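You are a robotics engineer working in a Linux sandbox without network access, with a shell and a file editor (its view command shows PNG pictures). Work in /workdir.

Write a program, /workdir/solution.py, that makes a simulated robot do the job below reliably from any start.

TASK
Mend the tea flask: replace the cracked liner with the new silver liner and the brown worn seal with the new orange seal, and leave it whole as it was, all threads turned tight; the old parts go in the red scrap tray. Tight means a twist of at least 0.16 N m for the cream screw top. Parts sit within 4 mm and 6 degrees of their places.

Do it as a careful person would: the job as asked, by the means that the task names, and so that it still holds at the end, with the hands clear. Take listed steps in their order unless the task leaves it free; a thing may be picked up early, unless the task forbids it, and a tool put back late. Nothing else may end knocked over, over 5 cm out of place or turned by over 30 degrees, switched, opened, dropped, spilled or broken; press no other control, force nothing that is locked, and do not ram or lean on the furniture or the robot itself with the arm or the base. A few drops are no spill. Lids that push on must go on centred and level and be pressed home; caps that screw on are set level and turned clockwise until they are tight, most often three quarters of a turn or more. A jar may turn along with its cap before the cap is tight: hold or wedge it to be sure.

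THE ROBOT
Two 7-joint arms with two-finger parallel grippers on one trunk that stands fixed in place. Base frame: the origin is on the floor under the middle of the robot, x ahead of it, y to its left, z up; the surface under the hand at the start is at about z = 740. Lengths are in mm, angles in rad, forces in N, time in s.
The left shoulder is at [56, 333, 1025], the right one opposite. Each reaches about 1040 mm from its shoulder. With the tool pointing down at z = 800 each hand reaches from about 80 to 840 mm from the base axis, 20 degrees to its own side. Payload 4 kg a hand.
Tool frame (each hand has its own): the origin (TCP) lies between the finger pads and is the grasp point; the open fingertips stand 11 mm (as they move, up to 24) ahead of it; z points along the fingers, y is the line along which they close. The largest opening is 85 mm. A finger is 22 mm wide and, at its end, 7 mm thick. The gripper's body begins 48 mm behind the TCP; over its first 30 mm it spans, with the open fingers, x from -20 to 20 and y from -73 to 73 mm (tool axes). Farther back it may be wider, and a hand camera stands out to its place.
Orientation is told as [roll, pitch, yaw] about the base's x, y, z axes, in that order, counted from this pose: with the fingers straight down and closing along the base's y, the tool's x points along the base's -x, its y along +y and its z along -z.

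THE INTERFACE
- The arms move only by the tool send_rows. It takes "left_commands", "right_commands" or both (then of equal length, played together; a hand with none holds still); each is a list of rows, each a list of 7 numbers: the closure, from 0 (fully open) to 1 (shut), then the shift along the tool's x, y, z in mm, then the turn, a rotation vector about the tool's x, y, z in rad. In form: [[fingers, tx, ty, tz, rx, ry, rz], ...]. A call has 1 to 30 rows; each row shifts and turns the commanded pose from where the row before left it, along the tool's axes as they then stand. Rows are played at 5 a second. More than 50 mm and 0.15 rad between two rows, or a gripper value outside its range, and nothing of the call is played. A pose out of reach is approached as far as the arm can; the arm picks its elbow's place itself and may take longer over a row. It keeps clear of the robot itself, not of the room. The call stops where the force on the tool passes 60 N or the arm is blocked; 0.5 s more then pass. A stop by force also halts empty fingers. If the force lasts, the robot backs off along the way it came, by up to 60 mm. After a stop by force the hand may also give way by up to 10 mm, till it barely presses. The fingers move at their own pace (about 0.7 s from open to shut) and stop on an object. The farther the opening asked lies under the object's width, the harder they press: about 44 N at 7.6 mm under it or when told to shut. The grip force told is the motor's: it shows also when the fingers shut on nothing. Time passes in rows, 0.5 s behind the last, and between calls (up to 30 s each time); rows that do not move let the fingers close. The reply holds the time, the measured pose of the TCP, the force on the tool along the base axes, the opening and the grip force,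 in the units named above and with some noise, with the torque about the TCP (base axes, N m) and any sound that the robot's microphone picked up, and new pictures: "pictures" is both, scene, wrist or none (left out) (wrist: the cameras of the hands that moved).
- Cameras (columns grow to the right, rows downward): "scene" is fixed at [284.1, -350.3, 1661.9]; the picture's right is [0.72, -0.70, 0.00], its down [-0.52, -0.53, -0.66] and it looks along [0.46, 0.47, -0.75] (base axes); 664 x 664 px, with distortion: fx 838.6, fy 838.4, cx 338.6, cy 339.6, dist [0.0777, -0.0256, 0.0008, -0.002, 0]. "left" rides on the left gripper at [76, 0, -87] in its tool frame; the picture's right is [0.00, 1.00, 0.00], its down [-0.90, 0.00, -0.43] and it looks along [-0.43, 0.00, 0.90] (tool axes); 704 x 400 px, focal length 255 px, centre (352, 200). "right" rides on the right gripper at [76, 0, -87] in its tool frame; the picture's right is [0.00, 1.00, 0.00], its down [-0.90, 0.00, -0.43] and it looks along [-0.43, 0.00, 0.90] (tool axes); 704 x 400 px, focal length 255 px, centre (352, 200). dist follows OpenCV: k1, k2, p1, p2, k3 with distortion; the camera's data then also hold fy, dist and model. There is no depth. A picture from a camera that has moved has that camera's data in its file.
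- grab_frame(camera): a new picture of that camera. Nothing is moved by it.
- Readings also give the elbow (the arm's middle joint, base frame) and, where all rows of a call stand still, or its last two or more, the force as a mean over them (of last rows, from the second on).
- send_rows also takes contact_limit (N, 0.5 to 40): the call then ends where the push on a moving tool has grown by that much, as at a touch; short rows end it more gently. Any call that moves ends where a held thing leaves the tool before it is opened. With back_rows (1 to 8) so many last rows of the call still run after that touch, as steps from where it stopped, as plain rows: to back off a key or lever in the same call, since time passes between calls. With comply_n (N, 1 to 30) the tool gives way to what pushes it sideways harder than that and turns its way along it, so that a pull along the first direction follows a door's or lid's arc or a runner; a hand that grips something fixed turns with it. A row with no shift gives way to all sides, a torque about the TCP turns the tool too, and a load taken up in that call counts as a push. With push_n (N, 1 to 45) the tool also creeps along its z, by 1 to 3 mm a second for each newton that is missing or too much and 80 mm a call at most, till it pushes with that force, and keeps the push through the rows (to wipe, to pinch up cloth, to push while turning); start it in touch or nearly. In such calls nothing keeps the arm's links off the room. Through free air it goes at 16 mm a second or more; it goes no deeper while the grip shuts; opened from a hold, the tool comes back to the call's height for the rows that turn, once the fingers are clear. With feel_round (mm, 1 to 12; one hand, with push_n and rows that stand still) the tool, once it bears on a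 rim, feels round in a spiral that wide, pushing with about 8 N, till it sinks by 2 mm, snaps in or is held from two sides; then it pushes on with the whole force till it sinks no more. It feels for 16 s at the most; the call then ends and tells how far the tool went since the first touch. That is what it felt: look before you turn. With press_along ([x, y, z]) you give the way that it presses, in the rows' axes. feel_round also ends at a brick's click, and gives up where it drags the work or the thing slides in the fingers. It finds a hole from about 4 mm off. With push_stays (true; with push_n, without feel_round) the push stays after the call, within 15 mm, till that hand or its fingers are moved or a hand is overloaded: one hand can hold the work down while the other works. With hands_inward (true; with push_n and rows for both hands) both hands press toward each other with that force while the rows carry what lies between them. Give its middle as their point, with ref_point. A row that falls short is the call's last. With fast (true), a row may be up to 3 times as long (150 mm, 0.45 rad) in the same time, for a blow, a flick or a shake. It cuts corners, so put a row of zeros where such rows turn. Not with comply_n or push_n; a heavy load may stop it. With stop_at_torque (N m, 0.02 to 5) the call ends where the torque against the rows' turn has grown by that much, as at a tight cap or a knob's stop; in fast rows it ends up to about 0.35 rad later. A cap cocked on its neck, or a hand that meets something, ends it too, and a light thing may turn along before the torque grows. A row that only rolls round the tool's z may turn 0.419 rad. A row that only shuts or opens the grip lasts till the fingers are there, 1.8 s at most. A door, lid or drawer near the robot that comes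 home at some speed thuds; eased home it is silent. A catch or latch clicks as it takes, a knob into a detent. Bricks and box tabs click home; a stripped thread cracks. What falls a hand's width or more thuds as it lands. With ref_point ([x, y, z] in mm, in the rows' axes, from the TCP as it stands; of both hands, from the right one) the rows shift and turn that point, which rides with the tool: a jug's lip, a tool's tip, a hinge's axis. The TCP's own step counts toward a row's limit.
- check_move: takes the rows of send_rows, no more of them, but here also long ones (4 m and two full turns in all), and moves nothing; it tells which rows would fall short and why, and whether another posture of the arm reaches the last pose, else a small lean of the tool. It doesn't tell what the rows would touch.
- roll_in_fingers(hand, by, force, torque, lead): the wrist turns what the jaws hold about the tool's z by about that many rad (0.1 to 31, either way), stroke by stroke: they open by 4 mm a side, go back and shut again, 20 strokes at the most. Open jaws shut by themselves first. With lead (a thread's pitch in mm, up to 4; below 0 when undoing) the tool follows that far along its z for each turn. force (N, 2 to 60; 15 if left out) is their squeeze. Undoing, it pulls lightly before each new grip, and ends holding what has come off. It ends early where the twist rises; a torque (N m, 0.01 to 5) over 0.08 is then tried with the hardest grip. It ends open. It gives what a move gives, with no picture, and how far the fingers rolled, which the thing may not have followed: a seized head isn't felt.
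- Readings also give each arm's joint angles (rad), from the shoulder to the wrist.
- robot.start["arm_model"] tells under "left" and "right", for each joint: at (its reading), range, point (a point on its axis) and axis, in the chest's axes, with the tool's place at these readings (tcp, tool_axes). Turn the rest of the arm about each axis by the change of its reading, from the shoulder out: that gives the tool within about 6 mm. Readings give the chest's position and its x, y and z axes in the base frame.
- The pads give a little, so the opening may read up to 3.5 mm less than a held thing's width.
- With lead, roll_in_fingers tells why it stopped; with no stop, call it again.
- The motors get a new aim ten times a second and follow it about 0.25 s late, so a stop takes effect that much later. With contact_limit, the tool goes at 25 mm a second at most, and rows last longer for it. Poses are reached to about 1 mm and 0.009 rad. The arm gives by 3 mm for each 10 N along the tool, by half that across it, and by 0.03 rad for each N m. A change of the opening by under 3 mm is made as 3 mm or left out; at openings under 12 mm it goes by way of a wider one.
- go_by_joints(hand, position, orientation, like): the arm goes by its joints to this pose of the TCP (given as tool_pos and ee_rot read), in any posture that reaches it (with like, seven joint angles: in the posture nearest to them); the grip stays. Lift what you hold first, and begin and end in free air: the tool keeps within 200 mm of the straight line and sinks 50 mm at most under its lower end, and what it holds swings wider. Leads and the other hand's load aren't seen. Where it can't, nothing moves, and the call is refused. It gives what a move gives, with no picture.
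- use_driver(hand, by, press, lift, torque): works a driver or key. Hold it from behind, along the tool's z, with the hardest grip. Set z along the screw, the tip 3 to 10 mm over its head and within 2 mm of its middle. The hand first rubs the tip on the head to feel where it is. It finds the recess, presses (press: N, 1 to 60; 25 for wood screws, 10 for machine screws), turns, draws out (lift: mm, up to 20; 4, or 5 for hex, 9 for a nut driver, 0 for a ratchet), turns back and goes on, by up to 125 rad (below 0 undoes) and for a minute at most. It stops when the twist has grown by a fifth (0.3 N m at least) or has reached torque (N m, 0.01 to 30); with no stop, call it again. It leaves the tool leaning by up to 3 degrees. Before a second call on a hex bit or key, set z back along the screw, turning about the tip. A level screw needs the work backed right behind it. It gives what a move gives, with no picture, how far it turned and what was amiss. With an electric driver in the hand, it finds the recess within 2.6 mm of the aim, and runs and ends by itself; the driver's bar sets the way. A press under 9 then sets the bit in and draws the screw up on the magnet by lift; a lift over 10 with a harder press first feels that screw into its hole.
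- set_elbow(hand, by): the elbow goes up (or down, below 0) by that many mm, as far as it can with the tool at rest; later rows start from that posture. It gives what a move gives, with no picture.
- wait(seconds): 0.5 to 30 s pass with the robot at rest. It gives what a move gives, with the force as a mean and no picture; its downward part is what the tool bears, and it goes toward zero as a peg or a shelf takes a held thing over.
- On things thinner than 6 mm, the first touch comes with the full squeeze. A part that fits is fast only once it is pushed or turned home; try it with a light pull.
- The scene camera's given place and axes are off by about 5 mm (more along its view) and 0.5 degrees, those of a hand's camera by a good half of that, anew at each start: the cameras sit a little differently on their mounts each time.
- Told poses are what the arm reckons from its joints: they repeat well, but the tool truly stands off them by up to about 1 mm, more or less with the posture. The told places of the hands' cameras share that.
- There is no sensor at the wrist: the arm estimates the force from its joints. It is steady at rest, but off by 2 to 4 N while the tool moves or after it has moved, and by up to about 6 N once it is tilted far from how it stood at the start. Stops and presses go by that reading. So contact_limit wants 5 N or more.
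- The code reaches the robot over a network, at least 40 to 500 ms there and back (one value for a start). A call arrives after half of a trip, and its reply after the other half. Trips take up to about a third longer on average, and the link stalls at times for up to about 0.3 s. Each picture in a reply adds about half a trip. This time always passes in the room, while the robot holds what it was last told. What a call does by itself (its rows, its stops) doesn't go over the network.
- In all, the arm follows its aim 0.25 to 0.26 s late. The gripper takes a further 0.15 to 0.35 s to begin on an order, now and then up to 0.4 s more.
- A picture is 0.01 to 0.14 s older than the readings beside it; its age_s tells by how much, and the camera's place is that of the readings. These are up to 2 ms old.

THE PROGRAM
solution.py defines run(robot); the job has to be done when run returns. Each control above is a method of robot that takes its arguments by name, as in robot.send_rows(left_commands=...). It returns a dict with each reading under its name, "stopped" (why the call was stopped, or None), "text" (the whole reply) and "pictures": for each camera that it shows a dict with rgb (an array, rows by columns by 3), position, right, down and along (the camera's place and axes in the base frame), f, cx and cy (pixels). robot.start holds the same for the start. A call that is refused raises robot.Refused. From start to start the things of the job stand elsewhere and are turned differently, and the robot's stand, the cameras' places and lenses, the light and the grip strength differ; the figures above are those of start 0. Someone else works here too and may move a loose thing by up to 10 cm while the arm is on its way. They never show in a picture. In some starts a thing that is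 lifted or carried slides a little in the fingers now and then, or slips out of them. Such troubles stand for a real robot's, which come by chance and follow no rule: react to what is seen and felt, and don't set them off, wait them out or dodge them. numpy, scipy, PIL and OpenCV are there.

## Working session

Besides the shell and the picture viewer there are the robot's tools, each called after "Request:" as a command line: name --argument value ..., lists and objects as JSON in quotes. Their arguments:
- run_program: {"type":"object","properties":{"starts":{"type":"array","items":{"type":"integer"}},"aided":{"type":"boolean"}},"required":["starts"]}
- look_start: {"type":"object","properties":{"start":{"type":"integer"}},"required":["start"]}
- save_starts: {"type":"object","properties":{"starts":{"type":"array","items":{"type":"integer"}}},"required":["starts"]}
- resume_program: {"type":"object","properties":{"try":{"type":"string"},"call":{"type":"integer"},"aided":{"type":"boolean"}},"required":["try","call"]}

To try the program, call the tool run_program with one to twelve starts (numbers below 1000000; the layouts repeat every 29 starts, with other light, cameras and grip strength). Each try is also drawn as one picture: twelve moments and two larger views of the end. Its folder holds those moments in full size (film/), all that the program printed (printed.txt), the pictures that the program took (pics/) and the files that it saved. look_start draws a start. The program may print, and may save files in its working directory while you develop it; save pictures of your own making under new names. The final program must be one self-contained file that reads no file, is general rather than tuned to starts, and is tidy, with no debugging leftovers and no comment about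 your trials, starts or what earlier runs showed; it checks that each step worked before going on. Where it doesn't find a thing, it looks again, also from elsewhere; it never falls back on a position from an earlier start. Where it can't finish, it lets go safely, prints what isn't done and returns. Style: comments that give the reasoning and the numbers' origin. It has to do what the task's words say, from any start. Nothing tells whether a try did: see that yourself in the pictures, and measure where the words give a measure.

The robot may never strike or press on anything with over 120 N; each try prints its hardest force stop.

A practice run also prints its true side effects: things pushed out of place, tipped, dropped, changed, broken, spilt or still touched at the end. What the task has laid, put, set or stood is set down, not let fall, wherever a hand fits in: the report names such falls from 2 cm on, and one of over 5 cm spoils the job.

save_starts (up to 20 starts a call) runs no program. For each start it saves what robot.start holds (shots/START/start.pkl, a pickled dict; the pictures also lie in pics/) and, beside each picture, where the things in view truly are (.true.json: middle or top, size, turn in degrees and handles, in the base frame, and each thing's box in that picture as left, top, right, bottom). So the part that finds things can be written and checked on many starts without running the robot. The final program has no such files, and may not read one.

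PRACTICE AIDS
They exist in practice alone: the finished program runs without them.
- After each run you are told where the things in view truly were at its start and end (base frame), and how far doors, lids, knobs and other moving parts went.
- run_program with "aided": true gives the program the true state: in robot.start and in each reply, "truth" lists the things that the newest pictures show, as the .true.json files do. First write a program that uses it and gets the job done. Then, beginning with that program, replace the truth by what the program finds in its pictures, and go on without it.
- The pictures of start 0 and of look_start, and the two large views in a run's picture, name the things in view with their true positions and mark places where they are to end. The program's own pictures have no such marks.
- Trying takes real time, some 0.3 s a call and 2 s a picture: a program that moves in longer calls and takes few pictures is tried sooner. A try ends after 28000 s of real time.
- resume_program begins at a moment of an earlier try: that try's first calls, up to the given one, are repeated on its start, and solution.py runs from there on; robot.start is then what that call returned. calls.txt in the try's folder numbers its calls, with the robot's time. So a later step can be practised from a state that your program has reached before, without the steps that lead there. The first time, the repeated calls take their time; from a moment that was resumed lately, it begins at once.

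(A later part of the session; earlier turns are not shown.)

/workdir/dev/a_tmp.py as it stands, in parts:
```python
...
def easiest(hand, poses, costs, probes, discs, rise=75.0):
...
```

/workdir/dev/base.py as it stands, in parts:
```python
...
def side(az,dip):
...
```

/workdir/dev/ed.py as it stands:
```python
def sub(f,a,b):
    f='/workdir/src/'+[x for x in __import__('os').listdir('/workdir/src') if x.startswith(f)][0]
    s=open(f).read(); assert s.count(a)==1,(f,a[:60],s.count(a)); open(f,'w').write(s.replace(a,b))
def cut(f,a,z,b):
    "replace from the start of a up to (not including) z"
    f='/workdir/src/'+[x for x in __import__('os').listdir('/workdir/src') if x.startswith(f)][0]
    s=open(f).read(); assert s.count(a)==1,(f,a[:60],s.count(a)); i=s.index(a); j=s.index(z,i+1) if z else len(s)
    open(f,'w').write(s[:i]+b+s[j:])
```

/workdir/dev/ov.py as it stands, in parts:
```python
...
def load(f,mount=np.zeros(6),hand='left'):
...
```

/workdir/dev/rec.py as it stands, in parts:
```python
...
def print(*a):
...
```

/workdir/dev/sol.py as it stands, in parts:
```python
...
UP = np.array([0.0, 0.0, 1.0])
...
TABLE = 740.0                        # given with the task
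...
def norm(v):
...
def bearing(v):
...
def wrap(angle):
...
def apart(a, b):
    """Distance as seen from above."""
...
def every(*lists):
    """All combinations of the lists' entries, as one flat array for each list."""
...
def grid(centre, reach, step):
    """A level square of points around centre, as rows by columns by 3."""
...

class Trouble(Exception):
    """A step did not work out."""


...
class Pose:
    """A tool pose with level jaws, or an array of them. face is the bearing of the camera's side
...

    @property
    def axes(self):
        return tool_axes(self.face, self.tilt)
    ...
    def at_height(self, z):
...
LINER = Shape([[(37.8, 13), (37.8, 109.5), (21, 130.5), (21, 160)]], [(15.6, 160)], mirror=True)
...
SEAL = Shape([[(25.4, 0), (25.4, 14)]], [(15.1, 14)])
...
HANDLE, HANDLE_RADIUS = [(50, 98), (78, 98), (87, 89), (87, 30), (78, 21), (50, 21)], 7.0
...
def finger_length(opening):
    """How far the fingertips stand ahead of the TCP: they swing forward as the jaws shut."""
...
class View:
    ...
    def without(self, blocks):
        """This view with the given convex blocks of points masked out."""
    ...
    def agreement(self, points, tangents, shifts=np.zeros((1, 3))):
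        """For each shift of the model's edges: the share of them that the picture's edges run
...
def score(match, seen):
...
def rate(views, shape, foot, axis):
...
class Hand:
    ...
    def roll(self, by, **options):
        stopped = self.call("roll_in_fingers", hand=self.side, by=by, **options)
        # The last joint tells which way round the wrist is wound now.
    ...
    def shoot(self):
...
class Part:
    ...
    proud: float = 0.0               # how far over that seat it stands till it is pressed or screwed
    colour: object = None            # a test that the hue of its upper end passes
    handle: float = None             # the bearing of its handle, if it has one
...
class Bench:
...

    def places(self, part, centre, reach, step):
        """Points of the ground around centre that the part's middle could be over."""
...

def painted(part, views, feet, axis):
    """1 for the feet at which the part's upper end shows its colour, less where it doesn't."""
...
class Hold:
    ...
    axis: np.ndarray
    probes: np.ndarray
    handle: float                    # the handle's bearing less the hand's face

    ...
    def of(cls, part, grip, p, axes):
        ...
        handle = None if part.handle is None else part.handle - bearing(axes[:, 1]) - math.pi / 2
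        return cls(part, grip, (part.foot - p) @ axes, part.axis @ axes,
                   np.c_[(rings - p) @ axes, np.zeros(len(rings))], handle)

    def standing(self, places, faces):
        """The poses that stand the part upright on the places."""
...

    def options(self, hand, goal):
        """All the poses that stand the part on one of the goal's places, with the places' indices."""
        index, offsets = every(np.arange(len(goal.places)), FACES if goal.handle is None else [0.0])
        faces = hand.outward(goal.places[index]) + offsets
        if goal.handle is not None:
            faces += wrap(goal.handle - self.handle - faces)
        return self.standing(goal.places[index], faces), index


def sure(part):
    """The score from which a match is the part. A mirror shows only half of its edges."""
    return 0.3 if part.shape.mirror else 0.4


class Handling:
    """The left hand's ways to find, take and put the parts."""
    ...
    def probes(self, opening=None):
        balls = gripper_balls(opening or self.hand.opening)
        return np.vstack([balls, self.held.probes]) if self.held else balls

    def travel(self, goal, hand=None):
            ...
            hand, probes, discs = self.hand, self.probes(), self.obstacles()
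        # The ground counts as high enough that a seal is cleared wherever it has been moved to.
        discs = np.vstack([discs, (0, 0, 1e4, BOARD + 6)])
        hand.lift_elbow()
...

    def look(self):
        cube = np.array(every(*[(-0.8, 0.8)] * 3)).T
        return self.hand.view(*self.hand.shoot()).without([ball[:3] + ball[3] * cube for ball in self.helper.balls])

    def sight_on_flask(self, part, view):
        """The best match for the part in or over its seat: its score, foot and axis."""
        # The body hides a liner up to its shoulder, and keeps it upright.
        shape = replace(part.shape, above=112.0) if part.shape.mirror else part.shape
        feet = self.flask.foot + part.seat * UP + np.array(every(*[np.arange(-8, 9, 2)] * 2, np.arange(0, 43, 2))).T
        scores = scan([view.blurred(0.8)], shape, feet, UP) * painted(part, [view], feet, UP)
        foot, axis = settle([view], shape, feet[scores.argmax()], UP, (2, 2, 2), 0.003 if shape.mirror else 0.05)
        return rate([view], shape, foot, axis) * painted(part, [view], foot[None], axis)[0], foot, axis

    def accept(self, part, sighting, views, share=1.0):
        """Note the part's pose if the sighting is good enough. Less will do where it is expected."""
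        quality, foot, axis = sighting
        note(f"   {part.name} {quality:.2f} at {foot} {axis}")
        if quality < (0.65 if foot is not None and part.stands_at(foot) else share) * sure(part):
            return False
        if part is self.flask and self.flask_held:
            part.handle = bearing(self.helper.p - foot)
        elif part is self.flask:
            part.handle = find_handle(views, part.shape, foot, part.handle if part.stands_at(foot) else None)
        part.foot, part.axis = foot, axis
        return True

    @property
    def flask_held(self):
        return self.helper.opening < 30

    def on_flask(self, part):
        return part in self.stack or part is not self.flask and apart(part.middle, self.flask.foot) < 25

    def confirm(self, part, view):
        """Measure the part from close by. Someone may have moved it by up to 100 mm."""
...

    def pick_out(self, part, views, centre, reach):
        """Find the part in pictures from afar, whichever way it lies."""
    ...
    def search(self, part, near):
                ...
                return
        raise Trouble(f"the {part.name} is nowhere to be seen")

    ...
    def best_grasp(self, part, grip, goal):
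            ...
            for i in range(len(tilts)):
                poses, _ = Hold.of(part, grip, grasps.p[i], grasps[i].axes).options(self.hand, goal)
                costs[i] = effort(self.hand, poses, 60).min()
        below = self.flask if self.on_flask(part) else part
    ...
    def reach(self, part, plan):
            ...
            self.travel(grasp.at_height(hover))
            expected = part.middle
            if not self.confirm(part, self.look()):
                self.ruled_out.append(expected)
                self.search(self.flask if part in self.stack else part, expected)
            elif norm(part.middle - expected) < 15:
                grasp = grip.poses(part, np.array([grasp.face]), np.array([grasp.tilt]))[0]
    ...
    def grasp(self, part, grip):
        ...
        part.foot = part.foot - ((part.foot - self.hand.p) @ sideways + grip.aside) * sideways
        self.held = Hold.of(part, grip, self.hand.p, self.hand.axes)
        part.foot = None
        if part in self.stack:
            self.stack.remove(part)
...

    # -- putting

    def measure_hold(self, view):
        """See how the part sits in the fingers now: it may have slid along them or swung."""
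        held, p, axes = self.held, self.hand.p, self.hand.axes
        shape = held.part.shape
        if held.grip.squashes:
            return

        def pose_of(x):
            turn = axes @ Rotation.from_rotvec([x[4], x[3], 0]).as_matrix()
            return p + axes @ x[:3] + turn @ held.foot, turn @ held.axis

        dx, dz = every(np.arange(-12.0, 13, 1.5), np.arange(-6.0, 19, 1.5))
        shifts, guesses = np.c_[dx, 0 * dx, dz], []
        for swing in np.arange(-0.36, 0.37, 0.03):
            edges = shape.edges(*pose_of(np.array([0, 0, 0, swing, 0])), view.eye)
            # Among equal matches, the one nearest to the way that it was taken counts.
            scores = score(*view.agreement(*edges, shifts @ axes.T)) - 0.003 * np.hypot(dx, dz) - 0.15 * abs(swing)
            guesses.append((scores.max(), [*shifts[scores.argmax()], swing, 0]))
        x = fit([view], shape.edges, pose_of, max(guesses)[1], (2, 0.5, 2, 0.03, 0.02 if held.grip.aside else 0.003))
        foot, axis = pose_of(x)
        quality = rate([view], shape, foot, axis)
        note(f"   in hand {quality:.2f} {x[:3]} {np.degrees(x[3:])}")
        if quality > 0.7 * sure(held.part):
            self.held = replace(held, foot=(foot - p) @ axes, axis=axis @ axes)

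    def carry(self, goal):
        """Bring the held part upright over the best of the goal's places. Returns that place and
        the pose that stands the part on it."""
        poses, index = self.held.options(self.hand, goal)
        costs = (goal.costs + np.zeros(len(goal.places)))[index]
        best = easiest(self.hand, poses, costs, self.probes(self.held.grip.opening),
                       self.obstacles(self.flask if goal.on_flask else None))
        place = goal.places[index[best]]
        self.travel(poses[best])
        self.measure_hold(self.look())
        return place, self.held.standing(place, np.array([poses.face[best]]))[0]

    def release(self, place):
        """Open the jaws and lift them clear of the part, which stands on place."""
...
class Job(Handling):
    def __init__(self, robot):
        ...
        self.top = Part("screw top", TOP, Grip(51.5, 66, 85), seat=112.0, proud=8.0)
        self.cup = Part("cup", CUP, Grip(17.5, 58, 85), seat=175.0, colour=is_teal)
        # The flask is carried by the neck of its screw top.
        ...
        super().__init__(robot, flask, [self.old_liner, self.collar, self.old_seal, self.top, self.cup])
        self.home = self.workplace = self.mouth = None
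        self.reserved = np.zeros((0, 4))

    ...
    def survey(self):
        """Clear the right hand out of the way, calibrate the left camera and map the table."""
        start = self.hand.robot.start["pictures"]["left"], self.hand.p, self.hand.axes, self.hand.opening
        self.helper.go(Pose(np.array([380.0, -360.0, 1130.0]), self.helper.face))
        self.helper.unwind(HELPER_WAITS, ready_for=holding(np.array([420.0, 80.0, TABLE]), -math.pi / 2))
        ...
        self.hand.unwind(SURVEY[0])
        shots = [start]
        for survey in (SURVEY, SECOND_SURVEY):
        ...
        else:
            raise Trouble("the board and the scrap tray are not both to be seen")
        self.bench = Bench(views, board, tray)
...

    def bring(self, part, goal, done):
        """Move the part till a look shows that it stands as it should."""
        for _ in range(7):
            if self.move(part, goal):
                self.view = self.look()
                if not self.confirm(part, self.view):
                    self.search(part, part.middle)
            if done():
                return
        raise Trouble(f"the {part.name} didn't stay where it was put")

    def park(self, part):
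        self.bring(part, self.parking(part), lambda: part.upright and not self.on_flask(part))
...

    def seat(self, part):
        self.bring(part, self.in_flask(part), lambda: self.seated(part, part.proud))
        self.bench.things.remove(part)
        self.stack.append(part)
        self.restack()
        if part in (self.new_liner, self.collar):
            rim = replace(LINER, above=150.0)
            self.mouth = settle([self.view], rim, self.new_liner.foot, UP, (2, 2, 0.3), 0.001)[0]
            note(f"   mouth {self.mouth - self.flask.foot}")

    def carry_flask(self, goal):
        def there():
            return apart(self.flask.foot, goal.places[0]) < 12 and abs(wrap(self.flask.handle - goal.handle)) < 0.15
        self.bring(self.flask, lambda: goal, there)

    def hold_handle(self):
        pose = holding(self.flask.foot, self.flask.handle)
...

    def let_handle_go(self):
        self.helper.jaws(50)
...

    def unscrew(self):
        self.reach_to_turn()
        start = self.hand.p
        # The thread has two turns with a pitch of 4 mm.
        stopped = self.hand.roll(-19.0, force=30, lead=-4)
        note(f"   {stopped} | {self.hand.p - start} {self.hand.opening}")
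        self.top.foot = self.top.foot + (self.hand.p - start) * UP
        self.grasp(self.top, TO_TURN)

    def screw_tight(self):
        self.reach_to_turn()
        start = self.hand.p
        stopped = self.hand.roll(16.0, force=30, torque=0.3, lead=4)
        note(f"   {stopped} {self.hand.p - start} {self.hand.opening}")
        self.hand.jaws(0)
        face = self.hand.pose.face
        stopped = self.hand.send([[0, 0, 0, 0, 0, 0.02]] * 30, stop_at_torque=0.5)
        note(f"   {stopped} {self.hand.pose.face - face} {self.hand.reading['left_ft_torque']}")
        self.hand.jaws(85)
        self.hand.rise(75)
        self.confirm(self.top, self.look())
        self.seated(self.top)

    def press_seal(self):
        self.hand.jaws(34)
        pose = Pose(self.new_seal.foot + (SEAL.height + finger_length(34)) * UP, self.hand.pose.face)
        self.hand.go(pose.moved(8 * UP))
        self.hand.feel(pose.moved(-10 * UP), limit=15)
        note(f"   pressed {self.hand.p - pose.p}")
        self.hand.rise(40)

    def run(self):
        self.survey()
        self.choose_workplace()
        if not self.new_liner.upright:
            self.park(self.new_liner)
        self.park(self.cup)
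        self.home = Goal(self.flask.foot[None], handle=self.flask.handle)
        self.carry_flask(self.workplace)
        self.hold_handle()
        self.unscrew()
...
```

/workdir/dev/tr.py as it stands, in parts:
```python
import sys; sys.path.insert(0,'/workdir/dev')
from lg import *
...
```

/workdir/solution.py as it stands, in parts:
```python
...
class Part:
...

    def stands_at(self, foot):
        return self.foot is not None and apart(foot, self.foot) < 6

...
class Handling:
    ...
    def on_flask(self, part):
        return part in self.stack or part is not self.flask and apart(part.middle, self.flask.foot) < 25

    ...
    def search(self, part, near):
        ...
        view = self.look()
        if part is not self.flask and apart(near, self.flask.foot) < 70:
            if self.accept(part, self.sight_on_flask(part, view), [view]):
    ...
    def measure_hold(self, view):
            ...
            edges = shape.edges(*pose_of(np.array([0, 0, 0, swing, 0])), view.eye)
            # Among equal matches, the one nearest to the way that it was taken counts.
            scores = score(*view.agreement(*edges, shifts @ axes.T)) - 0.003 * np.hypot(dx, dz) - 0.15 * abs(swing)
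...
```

```bash
cd /workdir; python3 dev/tr.py 032_start5 170 176 | cut -c1-170; python3 dev/tr.py 032_start5 203 209 | cut -c1-150; cat > /tmp/t.py <<'E'
import sys; sys.path.insert(0,'/workdir/dev')
from lg import *
for run in ('032_start5','032_start8','032_start9','032_start11'):
    log=pickle.load(open('/workdir/runs/%s/log.pkl'%run,'rb'))
    T0={t['name']:t for t in log[0][2].get('truth') or []}; T={}
    for n,kw,r in log:
        if isinstance(r,dict):
            for t in r.get('truth') or []: T0.setdefault(t['name'],t); T[t['name']]=t
            if n=='roll_in_fingers' and run=='032_start5': print(r['text'][:420].replace('\n',' | '))
            if kw.get('stop_at_torque') or n=='roll_in_fingers': print(run,n,r['left_ft_torque'],r['left_contact_force'],r['right_ft_torque'],r['right_contact_force'])
    print({k:(T0[k]['centre'][2],T[k]['centre'][2]) for k in T if 'cup' in k or 'top' in k or 'flask' in k})
E
python3 /tmp/t.py
```

```text
170 412s rows left=2 [445.5  71.5 974.9] f-0.59 t0.00 w 85.1 F [-0.9 -0.6  1.5] q 0.62 0.43 0.04 1.55 -0.02 1.16 0.03 
171 415s rows left=11 contact_limit=6.0 [446.   71.2 928.7] f-0.60 t-0.00 w 85.1 F [-0.5  0.4  0.4] q 0.62 0.48 0.04 1.62 -0.01 1.04 0.02 
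172 475s roll_in_fingers by=16.0 force=30 torque=0.3 lead=4 [446.6  71.2 923.9] f-2.76 t-0.01 w 80.9 F [ 0.5 -0.6 -0.1] q 0.14 0.59 -0.71 1.62 0.43 1.08 1.79 the twist at
173 477s rows left=1 [446.8  70.6 924.5] f-2.76 t-0.01 w 66.0 F [ 1.1 -0.8  0.1] q 0.14 0.59 -0.71 1.62 0.43 1.08 1.79 
174 478s rows left=30 stop_at_torque=0.5 [446.8  70.6 924.5] f-2.78 t-0.01 w 66.0 F [ 0.5 -0.3 -0.1] q 0.14 0.59 -0.72 1.62 0.43 1.08 1.81 stopped in row 3 (left hand): t
175 480s rows left=1 [446.8  70.6 924.6] f-2.78 t-0.01 w 84.8 F [-0.4  0.   0.5] q 0.14 0.59 -0.72 1.62 0.43 1.08 1.81 
176 481s rows left=5 [446.8  70.5 999.5] f-2.78 t-0.01 w 84.8 F [-0.5  0.  -0.6] q 0.12 0.52 -0.76 1.48 0.37 1.29 1.87 
203 grab_frame
204 533s rows left=2 [ 676.1  278.3 1009. ] f-0.08 t-0.01 w 57.1 F [-0.3 -0.4  0.6] q 0.18 0.82 0.28 0.75 -0.20 1.60 0.09 
205 537s rows left=14 contact_limit=6.0 [675.8 278.2 960.3] f-0.08 t-0.00 w 57.1 F [ 0.2 -0.2  0.9] q 0.20 0.82 0.31 0.90 -0.23 1.45 0.12 stopped in r
206 538s rows left=7 contact_limit=6.0 [675.9 278.  960.4] f-0.08 t-0.01 w 57.1 F [ 0.2 -0.3  1. ] q 0.20 0.83 0.30 0.89 -0.23 1.46 0.12 stopped in ro
207 539s rows left=1 [675.9 278.1 960.4] f-0.08 t-0.01 w 85.1 F [ 0.6 -0.2  0.5] q 0.20 0.83 0.30 0.89 -0.23 1.46 0.12 
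208 541s rows left=5 [ 675.9  278.2 1015.3] f-0.08 t-0.01 w 85.1 F [ 0.4 -1.   0.5] q 0.18 0.83 0.30 0.71 -0.22 1.64 0.10 
209 grab_frame
time: 170.2 | left_tool_pos: [444.6, 71.7, 934.2] | left_ee_rot: [-0.012, 0.0, -0.063] | left_contact_force: [1.0, 0.3, -1.1] | left_ft_torque: [-0.23, 0.1, 0.11] | left_gripper_width: 65.7 | left_grip_force: 36.5 | left_joint angles: [1.3, 0.724, 1.234, 1.655, -0.723, 1.288, -3.005] | left_elbow: [144.8, 60.1, 1336.0] | right_tool_pos: [445.3, -15.9, 805.9] | right_ee_rot: [-0.005, 1.222, -1.578] | right_contact_force: [0.4, -3.3, -1.8] | 
032_start5 roll_in_fingers [-0.23, 0.1, 0.11] [1.0, 0.3, -1.1] [0.56, -0.05, 0.17] [0.4, -3.3, -1.8]
time: 475.1 | left_tool_pos: [446.6, 71.2, 923.9] | left_ee_rot: [-0.007, -0.007, 0.385] | left_contact_force: [0.5, -0.6, -0.1] | left_mean force: [0.71, -0.45, 0.0] | left_ft_torque: [-0.02, 0.08, -0.05] | left_gripper_width: 80.9 | left_grip_force: 0.0 | left_joint angles: [0.138, 0.588, -0.71, 1.623, 0.428, 1.08, 1.791] | left_elbow: [289.0, 305.1, 1377.1] | right_tool_pos: [444.9, -15.5, 805.8] | right_ee_rot: [-0.009, 1.224, -1.578]
032_start5 roll_in_fingers [-0.02, 0.08, -0.05] [0.5, -0.6, -0.1] [0.18, 0.04, 0.21] [-0.4, 0.4, -1.3]
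032_start5 send_rows [-0.19, -0.06, 0.14] [0.5, -0.3, -0.1] [0.19, 0.13, 0.22] [0.3, -1.0, -1.5]
{'teal tea flask': (811.0, 811.0), 'teal flask cup': (947.0, 947.0), 'cream screw top': (903.0, 903.0), 'flask leaflet': (873.0, 873.0), 'black stopper': (943.0, 943.0)}
032_start8 roll_in_fingers [-0.21, -0.08, -0.09] [-0.9, 1.6, -1.4] [-0.11, 0.35, 0.11] [1.7, -4.3, 1.7]
032_start8 roll_in_fingers [-0.15, 0.05, -0.03] [-0.4, 1.2, -0.1] [0.23, 0.4, 0.21] [1.9, -1.5, 1.8]
032_start8 send_rows [-0.36, 0.05, 0.27] [0.4, -0.8, 0.8] [0.06, 0.13, -0.05] [1.4, -2.6, 2.1]
{'teal tea flask': (811.0, 811.0), 'teal flask cup': (947.0, 947.0), 'cream screw top': (903.0, 903.0), 'flask leaflet': (873.0, 873.0), 'black stopper': (943.0, 943.0)}
032_start9 roll_in_fingers [0.09, -0.06, -0.1] [-0.4, 0.2, -1.1] [-0.22, 0.01, 0.05] [-0.8, -1.0, 3.1]
032_start9 roll_in_fingers [-0.03, 0.26, -0.11] [1.7, 0.2, -1.9] [-0.52, 0.11, -0.42] [-4.3, 0.3, 4.7]
032_start9 send_rows [-0.2, -0.04, -0.16] [0.4, 0.0, 0.7] [-0.53, 0.04, -0.35] [-3.9, -0.7, 5.0]
{'teal tea flask': (811.0, 811.0), 'teal flask cup': (947.0, 947.0), 'cream screw top': (903.0, 903.0), 'flask leaflet': (873.0, 873.0), 'black stopper': (943.0, 943.0)}
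032_start11 roll_in_fingers [0.15, -0.11, 0.01] [-0.6, -1.8, -0.5] [0.12, 0.12, -0.12] [0.2, -0.1, 0.5]
032_start11 roll_in_fingers [0.18, -0.22, -0.02] [-1.3, -1.9, -1.3] [-0.26, 0.14, 0.09] [-1.4, 1.2, 3.2]
032_start11 send_rows [0.19, -0.06, 0.09] [-0.4, -2.1, -1.0] [0.05, 0.15, 0.32] [0.1, 0.4, 1.4]
{'teal tea flask': (811.0, 811.0), 'teal flask cup': (947.0, 947.0), 'cream screw top': (903.0, 903.0), 'flask leaflet': (873.0, 873.0), 'black stopper': (943.0, 943.0)}
```

```bash
cd /workdir; cp -r src /tmp/src_032; cat > /tmp/e.py <<'E'
import sys; sys.path.insert(0,'/workdir/dev')
from ed import *
sub('s1','''class Trouble(Exception):
    """A step did not work out."""
''','''class Lost(Exception):
    """A thing is not to be found, from wherever the hand looks."""


class Trouble(Exception):
    """A step did not work out, and may be tried again."""
''')
sub('s4','''    colour: object = None  ''','''    press: float = 6.0               # the push that puts it in its seat
    colour: object = None  ''')
sub('s4','''    def places(self, part, centre, reach, step):''','''    def lacks(self, part, view):
        """Whether the view shows the part's place without the part, give or take 6 mm."""
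        shifts = grid(np.zeros(3), 6, 2).reshape(-1, 3)
        match, seen = self.unexplained(view, part).agreement(*part.shape.edges(part.foot, part.axis, view.eye), shifts)
        return seen.min() > 0.2 and (match / seen).max() < 0.5 * sure(part)

    def places(self, part, centre, reach, step):''')
sub('s4','''def painted(part, views, feet, axis):''','''def sure(part):
    """The score from which a match is the part. A mirror shows only half of its edges."""
    return 0.3 if part.shape.mirror else 0.4


def painted(part, views, feet, axis):''')
cut('s5','''def sure(part):''','''class Handling:''','')
cut('s5','''    def standing(self, places, faces):''','''    def standing(self, places, faces):''',"") if 0 else None
sub('s5','''    def standing(self, places, faces):''','''    def slid(self, by):
        """This hold after a shift along the tool's x, y and z and a swing about its x and y."""
        turn = Rotation.from_rotvec([*by[3:], 0]).as_matrix()
        return replace(self, foot=by[:3] + turn @ self.foot, axis=turn @ self.axis, outline=by[:3] + self.outline @ turn.T)

    def standing(self, places, faces):''')
sub('s5','''    probes: np.ndarray
''','''    outline: np.ndarray
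''')
sub('s5','''        return cls(part, grip, (part.foot - p) @ axes, part.axis @ axes,
                   np.c_[(rings - p) @ axes, np.zeros(len(rings))], handle)''','''        return cls(part, grip, (part.foot - p) @ axes, part.axis @ axes, (rings - p) @ axes, handle)''')
cut('s5','''    def options(self, hand, goal):''','''class Handling:''','''    def options(self, hand, goal):
        """All the poses that stand the part on one of the goal's places, with those places and
        their costs."""
        index, offsets = every(np.arange(len(goal.places)), FACES if goal.handle is None else [0.0])
        places = goal.places[index]
        faces = hand.outward(places) + offsets
        if goal.handle is not None:
            faces += wrap(goal.handle - self.handle - faces)
        return self.standing(places, faces), places, np.resize(goal.costs, len(goal.places))[index]


''')
sub('s5','''        return np.vstack([balls, self.held.probes]) if self.held else balls''','''        return np.vstack([balls, np.pad(self.held.outline, ((0, 0), (0, 1)))]) if self.held else balls''')
sub('s5','''        # The ground counts as high enough that a seal is cleared wherever it has been moved to.
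''','''        if self.held:
            discs = discs + (0, 0, 0, 12)        # a load may slide down on the way
        # The ground counts as high enough that a seal is cleared wherever it has been moved to.
''')
cut('s5','''    def look(self):''','''    def sight_on_flask''','''    def look(self):
        """Take a picture. It first tells how a load sits in the fingers; the view that is returned
        has the load and both hands masked out."""
        cube = np.array(every(*[(-0.8, 0.8)] * 3)).T
        view = self.hand.view(*self.hand.shoot()).without([ball[:3] + ball[3] * cube for ball in self.helper.balls])
        if not self.held:
            return view
        if not self.held.grip.squashes:
            self.measure_hold(view)
        return view.without([self.hand.p + self.held.outline @ self.hand.axes.T])

    def measure_hold(self, view):
        """The load may have slid along the fingers, or swung between them."""
        held, p, axes = self.held, self.hand.p, self.hand.axes
        shape = held.part.shape

        def pose_of(by):
            slid = held.slid(by)
            return p + axes @ slid.foot, axes @ slid.axis

        dx, dz = every(np.arange(-21.0, 22, 1.5), np.arange(-6.0, 31, 1.5))
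        shifts, guesses = np.c_[dx, 0 * dx, dz], []
        for swing in np.arange(-0.36, 0.37, 0.03):
            edges = shape.edges(*pose_of(np.array([0, 0, 0, 0, swing])), view.eye, 6.0)
            # Among equal matches, the one nearest to the way that it was held counts.
            scores = score(*view.agreement(*edges, shifts @ axes.T)) - 0.003 * np.hypot(dx, dz) - 0.15 * abs(swing)
            guesses.append((scores.max(), [*shifts[scores.argmax()], 0, swing]))
        # Only a part that is held by its wall can also droop to the side.
        by = fit([view], shape.edges, pose_of, max(guesses)[1], (2, 0.5, 2, 0.02 if held.grip.aside else 0.003, 0.03))
        note(f"   in hand {rate([view], shape, *pose_of(by)):.2f} {by[:3]} {np.degrees(by[3:][::-1])}")
        if rate([view], shape, *pose_of(by)) > 0.7 * sure(held.part):
            self.held = held.slid(by)

''')
cut('s5','''    def accept(self''','''    @property
    def flask_held''','''    def accept(self, part, sighting, views, share=1.0):
        """Note the part's pose if the sighting is good enough. Less will do where it is expected."""
        quality, foot, axis = sighting
        note(f"   {part.name} {quality:.2f} at {foot} {axis}")
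        if foot is None:
            return False
        gripped = part is self.flask and self.flask_held
        if quality < (0.65 if gripped or part in self.stack or part.stands_at(foot) else share) * sure(part):
            return False
        if gripped:
            part.handle = bearing(self.helper.p - foot)
        elif part is self.flask:
            part.handle = find_handle(views, part.shape, foot, part.handle if part.stands_at(foot) else None)
        part.foot, part.axis = foot, axis
        return True

''')
sub('s5','''    def pick_out(self, part''','''    def notice(self, view):
        """Catch up with what someone else has moved. True if the view shows any such thing."""
        tray, things = self.bench.tray, self.bench.others(None)
        self.bench.tray = find_tray([view.without([block for thing in things for block in thing.blocks])], tray)
        moved = self.bench.tray is not tray
        if moved: note(f"   TRAY MOVED {tray} {self.bench.tray}")
        for thing in things:
            before = thing.middle
            if self.bench.lacks(thing, view) and self.confirm(thing, view):
                moved |= apart(thing.middle, before) > 10
                note(f"   LACKED {thing.name} {apart(thing.middle, before)}")
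        return moved

    def pick_out(self, part''')
sub('s5','''        raise Trouble(f"the {part.name} is nowhere to be seen")''','''        raise Lost(f"the {part.name} is nowhere to be seen")''')
sub('s5','''                poses, _ = Hold.of(part, grip, grasps.p[i], grasps[i].axes).options(self.hand, goal)
                costs[i] = effort(self.hand, poses, 60).min()''','''                poses, _, against = Hold.of(part, grip, grasps.p[i], grasps[i].axes).options(self.hand, goal)
                costs[i] = (effort(self.hand, poses, 60) + against).min()''')
sub('s5','''            expected = part.middle
            if not self.confirm(part, self.look()):
                self.ruled_out.append(expected)
                self.search(self.flask if part in self.stack else part, expected)
            elif norm(part.middle - expected) < 15:''','''            expected, view = part.middle, self.look()
            if not self.confirm(part, view):
                self.ruled_out.append(expected)
                self.search(self.flask if part in self.stack else part, expected)
            elif not self.notice(view) and norm(part.middle - expected) < 15:''')
sub('s5','''        self.held = Hold.of(part, grip, self.hand.p, self.hand.axes)
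        part.foot = None
''','''        self.held = Hold.of(part, grip, self.hand.p, self.hand.axes)
        part.foot = None
''')
cut('s5','''    # -- putting''',None,'''    # -- putting

    def carry(self, goal):
        """Bring the held part over the best of the goal's places. Returns that place."""
        poses, places, costs = self.held.options(self.hand, goal)
        best = easiest(self.hand, poses, costs, self.probes(self.held.grip.opening),
                       self.obstacles(self.flask if goal.on_flask else None))
        self.travel(poses[best])
        return places[best]

    def release(self, place):
        """Open the jaws and lift them clear of the part, which stands on place."""
        part, grip = self.held.part, self.held.grip
        if grip.aside:
            # The inner finger is wedged in the ring. Pressed on the ground, the ring stays behind.
            self.hand.rise(-2.5)
        part.foot, part.axis = place, UP
        if part.handle is not None:
            part.handle = wrap(self.hand.pose.face + self.held.handle)
        self.held = None
        self.hand.jaws(grip.opening)
        above = self.hand.pose.at_height(place[2] + part.shape.height + 35 + finger_length(grip.opening))
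        self.hand.go(above, replace(above, tilt=min(above.tilt, 0.7)), step=20)

    def put(self, goal):
        """Set the held part down till the hand feels it land."""
        part = self.held.part
        for _ in range(5):
            try:
                place = self.carry(wanted := goal())
            except NoWay:
                place = self.carry(wanted := self.parking(part)())
            if self.notice(self.look()):
                continue
            pose = self.held.standing(place, np.array([self.hand.face]))[0]
            above = pose.at_height(max(self.hand.p[2], pose.p[2] + 10))
            self.hand.go(above, step=10)
            landed = self.hand.feel(pose.moved(-16 * UP), part.press if wanted.on_flask else 6.0)
            note(f"   landed {landed} {self.hand.p - pose.p}")
            highest = pose.p[2] + (part.proud + 4 if wanted.on_flask else 12)
            if wanted.on_flask and self.hand.p[2] > highest:
                # It has caught on a rim: let the hand feel round for the way in.
                self.hand.send([REST] * 3, push_n=8, feel_round=4)
                note(f"   felt round {self.hand.p - pose.p} {self.hand.reading['stopped']}")
            if landed and self.hand.p[2] < highest:
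                return self.release(place)
            self.hand.go(above, step=10)
        raise Trouble(f"the {part.name} doesn't come to rest")

    def move(self, part, goal):
        """Take the part, put it down at the goal or on the way there, and see where it stands."""
        if not self.held:
            goal = self.take(part, goal)
        self.hand.rise(20, step=7)
        self.notice(self.look())
        held = self.held
        self.put(goal)
        if self.confirm(part, self.look()):
            return
        # It may have stuck to a finger and come along.
        self.hand.jaws(0)
        if abs(self.hand.opening - held.grip.width) < 5:
            note("   CLINGS")
            self.held, part.foot = held, None
        else:
            self.search(part, part.middle)

    def let_go(self):
        """Set the load down, on a free spot or else where it is, and lift the hand clear."""
        if self.held:
            with suppress(Trouble):
                self.put(self.parking(self.held.part))
        if self.held:
            with suppress(Slipped):
                self.hand.feel(self.hand.pose.at_height(TABLE))
            self.release(self.hand.p + self.hand.axes @ self.held.foot)
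        self.hand.jaws(self.hand.opening + 10)
        self.hand.go(self.hand.pose.at_height(max(self.hand.p[2], CRUISE + 30)), step=20)

    def attempt(self, step):
        """Do a step. After trouble, get clear, see how things stand now and begin it again."""
        for _ in range(5):
            try:
                return step()
            except Trouble as trouble:
                print(f"Trying again: {trouble}")
                if isinstance(trouble, Slipped) and self.held:
                    part, self.held = self.held.part, None
                    self.search(part, self.hand.p)
                else:
                    self.let_go()
                    if self.bench and not self.flask_held:
                        self.search(self.flask, self.flask.foot)
        return step()
''')
sub('s6','''seat=175.0, colour=is_teal)''','''seat=175.0, press=15.0, colour=is_teal)''')
sub('s6','''        self.home = self.workplace = self.mouth = None
''','''        self.first_shot = robot.start["pictures"]["left"], self.hand.p, self.hand.axes, self.hand.opening
        self.home = self.workplace = self.mouth = None
''')
sub('s6','''        start = self.hand.robot.start["pictures"]["left"], self.hand.p, self.hand.axes, self.hand.opening
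''','')
sub('s6','''shots = [start]''','''shots = [self.first_shot]''')
sub('s6','''            raise Trouble("the board and''','''            raise Lost("the board and''')
cut('s6','''    def bring(self''','''    def park(self''','''    def bring(self, part, goal, done):
        """Move the part till a look shows that it stands as it should."""
        for _ in range(6):
            if part.foot is not None and done():
                return
            self.move(part, goal)
        raise Trouble(f"the {part.name} doesn't stay where it is put")

''')
cut('s6','''    def seat(self''','''    def carry_flask''','''    def seat(self, part):
        if part in self.stack:
            return
        self.bring(part, self.in_flask(part), lambda: self.seated(part, part.proud))
        self.bench.things.remove(part)
        self.stack.append(part)
        self.restack()
        if part in (self.new_liner, self.collar):
            rim = replace(LINER, above=150.0)
            self.mouth = settle([self.look()], rim, self.new_liner.foot, UP, (2, 2, 0.3), 0.001)[0]
            note(f"   mouth {self.mouth - self.flask.foot}")

''')
cut('s6','''    def hold_handle(self''','''    def let_handle_go''','''    def hold_flask(self):
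        """Stand the flask on the workplace, and take its handle in the right hand."""
        self.home = self.home or Goal(self.flask.foot[None], handle=self.flask.handle)
        self.carry_flask(self.workplace)
        pose = holding(self.flask.foot, self.flask.handle)
        self.helper.jaws(50)
        self.travel(pose.moved(-75 * pose.axes[:, 2]), self.helper)
        if not self.notice(self.look()) and not self.helper.feel(pose):
            self.helper.jaws(0)
        if abs(self.helper.opening - 2 * HANDLE_RADIUS) > 4:
            self.let_handle_go()
            raise Trouble("the right hand missed the handle")

''')
cut('s6','''    def unscrew(self''',None,'''    def unscrew(self):
        """Undo the screw top, and keep it in the hand."""
        self.reach_to_turn()
        start = self.hand.p
        # The thread has two turns with a pitch of 4 mm. A third turn is to spare.
        self.hand.roll(-3 * math.tau, force=30, lead=-4)
        note(f"   {self.hand.reading['stopped']} | {self.hand.p - start} {self.hand.opening}")
        self.hand.jaws(0)
        if self.hand.feel(self.hand.pose.moved(10 * UP), limit=10):
            raise Trouble("the screw top is still on its thread")
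        self.top.foot = self.top.foot + (self.hand.p - start) * UP
        if not self.grasp(self.top, TO_TURN):
            raise Trouble("the screw top is not in the jaws")

    def take_top_off(self):
        if self.top in self.stack:
            self.unscrew()
        self.park(self.top)

    def fit_seal(self):
        """Seat the new seal, and press it home with a fingertip on either side of its mouth."""
        self.seat(self.new_seal)
        self.hand.jaws(34)
        pose = Pose(self.new_seal.foot + (SEAL.height + finger_length(34)) * UP, self.hand.pose.face)
        self.travel(pose)
        pressed = self.hand.feel(pose.moved(-10 * UP), limit=15)
        note(f"   pressed {pressed} {self.hand.p - pose.p}")
        self.hand.rise(40)
        self.hand.jaws(85)
        if not (pressed and self.confirm(self.new_seal, self.look()) and self.seated(self.new_seal)):
            self.stack.remove(self.new_seal)
            self.restack()
            self.bench.things.append(self.new_seal)
            raise Trouble("the new seal is not home")

    def screw_top_on(self):
        self.seat(self.top)
        self.reach_to_turn()
        # The torque is read to about 0.2 N m only, so the 0.16 N m wanted are passed by that much.
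        self.hand.roll(2.5 * math.tau, force=30, torque=0.3, lead=4)
        note(f"   {self.hand.reading['stopped']} {self.hand.opening}")
        self.hand.jaws(0)
        tight = self.hand.send([[0, 0, 0, 0, 0, 0.02]] * 30, stop_at_torque=0.5)
        note(f"   {tight}")
        self.hand.jaws(85)
        self.hand.rise(75)
        if not tight:
            raise Trouble("the screw top is not tight yet")
        if not (self.confirm(self.top, self.look()) and self.seated(self.top)):
            self.unscrew()
            self.hand.rise(20, step=7)
            raise Trouble("the screw top has jammed before it was down")

    def run(self):
        steps = [("find the things", self.survey),
                 ("find room to work", self.choose_workplace),
                 ("stand the new liner up", lambda: self.park(self.new_liner)),
                 ("take the cup off", lambda: self.park(self.cup)),
                 ("get hold of the flask", self.hold_flask),
                 ("take the screw top off", self.take_top_off),
                 ("scrap the worn seal", lambda: self.scrap(self.old_seal)),
                 ("take the collar off", lambda: self.park(self.collar)),
                 ("scrap the cracked liner", lambda: self.scrap(self.old_liner)),
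                 ("put the new liner in", lambda: self.seat(self.new_liner)),
                 ("put the collar back", lambda: self.seat(self.collar)),
                 ("fit the new seal", self.fit_seal),
                 ("screw the top on tight", self.screw_top_on),
                 ("let the flask go", self.let_handle_go),
                 ("stand the flask back", lambda: self.carry_flask(self.home)),
                 ("put the cup on", lambda: self.seat(self.cup))]
        failures = (Lost, Trouble, self.hand.robot.Refused)
        try:
            while steps:
                note(f"== {steps[0][0]}")
                self.attempt(steps[0][1])
                del steps[0]
            print("The flask is mended.")
        except failures as failure:
            print(f"Giving up: {failure}. Not done: {', '.join(name for name, _ in steps)}.")
        with suppress(*failures):
            self.let_go()
        with suppress(*failures):
            if self.flask_held:
                self.let_handle_go()


def run(robot):
    np.set_printoptions(precision=1, suppress=True)
    Job(robot).run()
''')
E
python3 /tmp/e.py; cat dev/build.py; cat dev/replay.py; cat dev/slides.py
```

```text
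import sys,glob
parts=sorted(glob.glob('/workdir/src/s*.py'))
s=''.join(open(p).read() for p in parts)
open('/workdir/dev/sol.py','w').write(s)
if len(sys.argv)>1:
    for extra in sys.argv[1:]:
        if extra!='final': s+='\n\n'+open(extra).read()
    open('/workdir/solution.py','w').write(s)
"""Replay a log through the current code: the robot answers with the logged replies as long as the call names agree."""
import sys; sys.path.insert(0,'/workdir/dev')
from lg import *
import sol
class End(Exception): pass
class Fake:
    Refused=type('Refused',(Exception,),{})
    def __init__(s,log,stop=None): s.log=log; s.i=0; s.start=log[0][2]; s.stop=stop or len(log)-1; s.truth={}
    def __getattr__(s,name):
        def call(**kw):
            s.i+=1
            if s.i>s.stop: raise End((name,kw))
            n,k,r=s.log[s.i]
            if n!=name: raise End('diverged at %d: %s vs %s'%(s.i,name,n))
            if not isinstance(r,dict): raise s.Refused(str(r))
            for t in r.get('truth') or []: s.truth[t['name']]=t
            return r
        return call
def replay(run,stop=None,quiet=True):
    if quiet: sol.note=lambda t:None
    f=Fake(loadlog(run),stop); job=sol.Job(f)
    try: job.run()
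    except End as e: job.end=e.args[0]
    except sol.Trouble as e: job.end=e
    return job,f
import re,sys,glob
for f in sorted(sum([glob.glob('/workdir/runs/%s*/notes.txt'%a) for a in sys.argv[1:]],[])):
    name='';n=0
    for l in open(f):
        m=re.match(r'\[\d+ \d+s\]\s+([a-z ]+) \d\.\d\d at',l)
        if m: name=m.group(1)
        m=re.search(r'in hand (\S+) \[(.*?)\] \[(.*?)\]',l)
        if m:
            n+=1
            d=[float(x) for x in m.group(2).split()];a=[float(x) for x in m.group(3).split()]
            if max(map(abs,d))>3.5 or max(map(abs,a))>2.5 or float(m.group(1))<0.33: print(f.split('/')[-2],name,l.strip())
        if '>>>' in l and 'done' not in l or '!!' in l and 'left the tool' not in l or 'felt' in l: print(f.split('/')[-2],l.strip()[:150])
```

```bash
cd /workdir; cat > /tmp/e.py <<'E'
import sys; sys.path.insert(0,'/workdir/dev')
from ed import *
sub('s4','''    def stands_at(self, foot):
        return self.foot is not None and apart(foot, self.foot) < 6''','''    def stands_at(self, place, within=6.0):
        return self.foot is not None and apart(place, self.foot) < within''')
sub('s5','''part is not self.flask and apart(part.middle, self.flask.foot) < 25''','''part is not self.flask and self.flask.stands_at(part.middle, 25)''')
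sub('s5','''apart(near, self.flask.foot) < 70''','''self.flask.stands_at(near, 70)''')
sub('s5','''        self.held = None
        self.ruled_out = [] ''','''        self.held = self.as_taken = None
        self.ruled_out = [] ''')
sub('s5','''        self.held = Hold.of(part, grip, self.hand.p, self.hand.axes)''','''        self.held = self.as_taken = Hold.of(part, grip, self.hand.p, self.hand.axes)''')
sub('s5','''held, p, axes = self.held, self.hand.p''','''held, p, axes = self.as_taken, self.hand.p''')
sub('s5','''way that it was held counts''','''way that it was taken counts''')
cut('s5','''        for thing in things:
            before''','''    def pick_out''','''        for thing in things:
            fast = self.flask_held if thing is self.flask else self.on_flask(thing)
            if not fast and self.bench.lacks(thing, view):
                sighting = self.bench.sight(thing, [view], thing.middle, 130, [thing.axis])
                note(f"   LACKED {thing.name} {thing.foot} {sighting}")
                if sighting[0] > sure(thing) and not thing.stands_at(sighting[1], 10):
                    moved |= self.accept(thing, sighting, [view])
        return moved

''')
sub('s5','''        self.hand.go(self.hand.pose.at_height(max(self.hand.p[2], CRUISE + 30)), step=20)
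''','''        with suppress(Trouble):
            self.hand.go(self.hand.pose.at_height(CRUISE + 70), step=20)
''')
sub('s5','''if self.bench and not self.flask_held:''','''if self.bench and self.flask.foot is not None and not self.flask_held:''')
cut('s6','''        failures = ''','''def run(robot)''','''        try:
            while steps:
                note(f"== {steps[0][0]}")
                self.attempt(steps[0][1])
                del steps[0]
            print("The flask is mended.")
        except Exception as failure:     # whatever ends the job early, the hands still let go
            note("CRASH " + __import__("traceback").format_exc())
            print(f"Giving up: {failure}. Not done: {', '.join(name for name, _ in steps)}.")
        with suppress(Trouble, self.hand.robot.Refused):
            self.let_go()
        if self.flask_held:
            with suppress(Trouble, self.hand.robot.Refused):
                self.let_handle_go()


''')
E
python3 /tmp/e.py; python3 dev/build.py dev/rec.py; sed -i "s/^class End(Exception)/class End(BaseException)/" dev/replay.py; python3 -c "import ast;ast.parse(open('solution.py').read())"
cat > dev/slides.py <<'E'
import re,sys,glob
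for f in sorted(sum([glob.glob('/workdir/runs/%s*/notes.txt'%a) for a in sys.argv[1:]],[])):
    name='';n=0;run=f.split('/')[-2];last=None;lack=0
    for l in open(f):
        m=re.match(r'\[\d+ \d+s\]\s+([a-z ]+) \d\.\d\d at',l)
        if m and m.group(1)!='flask' : name=m.group(1)
        if '== ' in l: name=l.split('== ')[1].strip()
        m=re.search(r'in hand (\S+) \[(.*?)\] \[(.*?)\]',l)
        if m:
            d=[float(x) for x in m.group(2).split()];a=[float(x) for x in m.group(3).split()]
            if max(map(abs,d))>3.5 or max(map(abs,a))>2.5 or float(m.group(1))<0.28: print(run,name,l.strip())
        if 'LACKED' in l: lack+=1
        if '>>>' in l and 'mended' not in l or '!!' in l and 'left the tool' not in l or 'felt' in l or 'TRAY' in l or 'CLINGS' in l or 'Error' in l: print(run,l.strip()[:170])
        last=l
    print(run,'lacked',lack,'end',last.strip()[:40])
E
```

```text
(no output)
```

Request:
run_program --starts '[7,14,1]' --aided true

```text
start 7: the program ran to its end; ended at 714 s after 295 calls; force stops 0; side effects: none; picture: runs/033_start7/film.png
truly, at the start (base frame, mm): teal tea flask middle [717.0, 197.0, 811.0], turned -50.0 degrees; new silver liner middle [484.0, 454.0, 777.0], turned 95.0 degrees; new orange seal middle [758.0, 425.0, 756.0], turned -21.0 degrees; teal flask cup middle [701.0, 216.0, 947.0], turned -50.0 degrees; cream screw top middle [701.0, 216.0, 903.0], turned -50.0 degrees; scrap top [727.0, -144.0, 753.0], turned -92.0 degrees
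truly, at the end (base frame, mm): teal tea flask middle [718.0, 197.0, 811.0], turned -51.0 degrees; teal flask cup middle [704.0, 216.0, 947.0], turned -50.0 degrees; cream screw top middle [703.0, 216.0, 903.0], turned -45.0 degrees; cracked liner middle [673.0, -124.0, 833.0], turned -100.0 degrees; brown worn seal middle [762.0, -145.0, 760.0], turned -85.0 degrees; scrap top [727.0, -144.0, 753.0], turned -92.0 degrees; grey painted board middle [735.0, 161.0, 744.0], turned -92.0 degrees; flask leaflet middle [979.0, 434.0, 873.0], turned -92.0 degrees
[218] Trying again: the new seal is not home
[293] The flask is mended.

start 14: the program ran to its end; ended at 636 s after 282 calls; force stops 0; side effects: none; picture: runs/033_start14/film.png
truly, at the start (base frame, mm): teal tea flask middle [670.0, 77.0, 811.0], turned -103.0 degrees; new silver liner middle [765.0, 330.0, 829.0], turned 2.0 degrees; new orange seal middle [659.0, 432.0, 756.0], turned -47.0 degrees; teal flask cup middle [675.0, 101.0, 947.0], turned -103.0 degrees; cream screw top middle [675.0, 101.0, 903.0], turned -103.0 degrees; scrap top [752.0, -145.0, 753.0], turned -89.0 degrees
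truly, at the end (base frame, mm): teal tea flask middle [670.0, 77.0, 811.0], turned -103.0 degrees; teal flask cup middle [677.0, 100.0, 947.0], turned -102.0 degrees; cream screw top middle [675.0, 100.0, 903.0], turned 76.0 degrees; cracked liner middle [697.0, -129.0, 833.0], turned -98.0 degrees; brown worn seal middle [786.0, -126.0, 760.0], turned -90.0 degrees; scrap top [753.0, -146.0, 753.0], turned -88.0 degrees; grey painted board middle [744.0, 160.0, 744.0], turned -88.0 degrees; red scrap tray middle [753.0, -146.0, 764.0], turned -88.0 degrees
[198] Trying again: the new seal is not home
[205] Trying again: the new seal is not home
[212] Trying again: the new seal is not home
[280] The flask is mended.

start 1: the program ran to its end; ended at 534 s after 236 calls; force stops 0; side effects: none; picture: runs/033_start1/film.png
truly, at the start (base frame, mm): teal tea flask middle [670.0, 5.0, 811.0], turned -95.0 degrees; new silver liner middle [642.0, 198.0, 829.0], turned 149.0 degrees; new orange seal middle [613.0, 302.0, 756.0], turned 157.0 degrees; teal flask cup middle [672.0, 29.0, 947.0], turned -95.0 degrees; cream screw top middle [672.0, 29.0, 903.0], turned -95.0 degrees; scrap top [687.0, -203.0, 753.0], turned -90.0 degrees
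truly, at the end (base frame, mm): teal tea flask middle [469.0, 95.0, 802.0], turned -89.0 degrees; teal flask cup middle [485.0, 329.0, 763.0], turned -35.0 degrees; cream screw top middle [469.0, 119.0, 902.0], turned 89.0 degrees; black stopper middle [469.0, 119.0, 942.0], turned 89.0 degrees; cracked liner middle [631.0, -186.0, 833.0], turned -104.0 degrees; brown worn seal middle [722.0, -209.0, 760.0], turned -137.0 degrees; scrap top [687.0, -204.0, 753.0], turned -90.0 degrees; red scrap tray middle [687.0, -204.0, 764.0], turned -90.0 degrees
[231] Giving up: the flask is nowhere to be seen. Not done: screw the top on tight, let the flask go, stand the flask back, put the cup on.
```

```bash
cd /workdir; python3 dev/slides.py 033; grep -h -A12 "fit the new seal" runs/033_start14/notes.txt | tail -3;  sed -n '/fit the new seal/,/screw the top/p' runs/033_start14/notes.txt | tail -24; tail -32 runs/033_start1/notes.txt | cut -c1-160; grep -h LACKED runs/033*/notes.txt | cut -c1-170
```

```text
033_start1 cup [16 48s]   in hand 0.64 [-0.7  0.1  0.4] [-4.3  0. ]
033_start1 [164 389s]   felt round [-3.4 -3.9 -0.1] stopped in row 3 (left hand): it sank and bears again, or is held from two sides; the commanded pose is now the measured one
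033_start1 [182 432s]   felt round [0.4 1.8 3.2] None
033_start1 [231 522s] >>> Giving up: the flask is nowhere to be seen. Not done: screw the top on tight, let the flask go, stand the flask back, put the cup on.
033_start1 lacked 0 end [231 522s] >>> Giving up: the flask is n
033_start14 [198 431s] >>> Trying again: the new seal is not home
033_start14 [205 442s] >>> Trying again: the new seal is not home
033_start14 [212 453s] >>> Trying again: the new seal is not home
033_start14 lacked 0 end [280 633s] >>> The flask is mended.
033_start7 [218 511s] >>> Trying again: the new seal is not home
033_start7 lacked 0 end [293 710s] >>> The flask is mended.
[196 428s]   pressed False [ 0.7 -0.9 -1.9]
[198 431s] >>> Trying again: the new seal is not home
[200 434s]   off [ 0.8 -1.9  1.3] lean 0.2
[176 393s]== fit the new seal
[176 393s]   off [ 142.5  352.9 -146.7] lean 0.0
[179 400s]   new seal 0.90 at [658.8 432.3 749.3] [ 0. -0.  1.]
[182 405s]   width 14.1
[184 407s]   in hand 0.71 [ 0.3  0.1 -1.4] [-0.2 -0.1]
[186 412s]   in hand 0.76 [ 0.3  0.5 -1.3] [0.3 0.2]
[189 418s]   landed True [ 0.  -0.2  0.6]
[193 422s]   flask 0.73 at [516.3  81.  740.4] [ 0. -0.  1.]
[193 422s]   new seal 0.87 at [517.2  79.1 897.7] [-0. -0.  1.]
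[193 422s]   off [ 0.8 -1.9  1.3] lean 0.2
[196 428s]   pressed False [ 0.7 -0.9 -1.9]
[198 431s] >>> Trying again: the new seal is not home
[200 434s]   off [ 0.8 -1.9  1.3] lean 0.2
[203 439s]   pressed False [ 0.4 -1.1 -1.6]
[205 442s] >>> Trying again: the new seal is not home
[207 445s]   off [ 0.8 -1.9  1.3] lean 0.2
[210 450s]   pressed False [ 0.3 -0.9 -1.5]
[212 453s] >>> Trying again: the new seal is not home
[214 456s]   off [ 0.8 -1.9  1.3] lean 0.2
[218 463s]   pressed True [ 0.1 -0.8 -1.4]
[221 466s]   flask 0.73 at [516.1  80.6 740.4] [ 0. -0.  1.]
[221 466s]   new seal 0.90 at [517.9  78.9 898.5] [-0. -0.  1.]
[221 466s]   off [ 1.8 -1.7  2.1] lean 0.5
[221 466s]== screw the top on tight
[195 451s]   screw top 0.45 at [459.2 504.6 739.9] [-0.  0.  1.]
[198 458s]   width 65.7
[200 459s]   in hand 0.43 [-0.2  0.3 -0.1] [-0.  0.]
[202 464s]   in hand 0.36 [-0.1  0.4  0.2] [-0.   0.1]
[205 472s]   landed True [ 0.3 -1.1  9. ]
[208 475s]   flask 0.21 at [461.6 123.7 739.9] [ 0. -0.  1.]
[212 481s]   screw top 0.46 at [468.9 119.6 859.7] [-0.  0.  1.]
[212 481s]   off [ 0.7 -1.1  8.5] lean 0.2
[214 483s]   flask 0.24 at [462.1 123.5 740. ] [ 0. -0.  1.]
[216 485s]   flask 0.13 at [444.1 132.3 740. ] [0. 0. 1.]
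[222 500s]   flask 0.24 at [464.5  89.8 740. ] [-0. -0.  1.]
[231 522s]   flask 0.14 at [559.5  92.9 746.6] [ 0.  -0.1  1. ]
[231 522s]CRASH Traceback (most recent call last):
  File "solution.py", line 1592, in run
    self.attempt(steps[0][1])
    ~~~~~~~~~~~~^^^^^^^^^^^^^
  File "solution.py", line 1317, in attempt
    return step()
  File "solution.py", line 1556, in screw_top_on
    self.reach_to_turn()
    ~~~~~~~~~~~~~~~~~~^^
  File "solution.py", line 1517, in reach_to_turn
    self.reach(self.top, lambda: (TO_TURN, self.best_grasp(self.top, TO_TURN, None), None))
    ~~~~~~~~~~^^^^^^^^^^^^^^^^^^^^^^^^^^^^^^^^^^^^^^^^^^^^^^^^^^^^^^^^^^^^^^^^^^^^^^^^^^^^^
  File "solution.py", line 1195, in reach
    self.search(self.flask if part in self.stack else part, expected)
    ~~~~~~~~~~~^^^^^^^^^^^^^^^^^^^^^^^^^^^^^^^^^^^^^^^^^^^^^^^^^^^^^^
  File "solution.py", line 1151, in search
    raise Lost(f"the {part.name} is nowhere to be seen")
<run_path>.Lost: the flask is nowhere to be seen

[231 522s] >>> Giving up: the flask is nowhere to be seen. Not done: screw the top on tight, let the flask go, stand the flask back, put the cup on.
```

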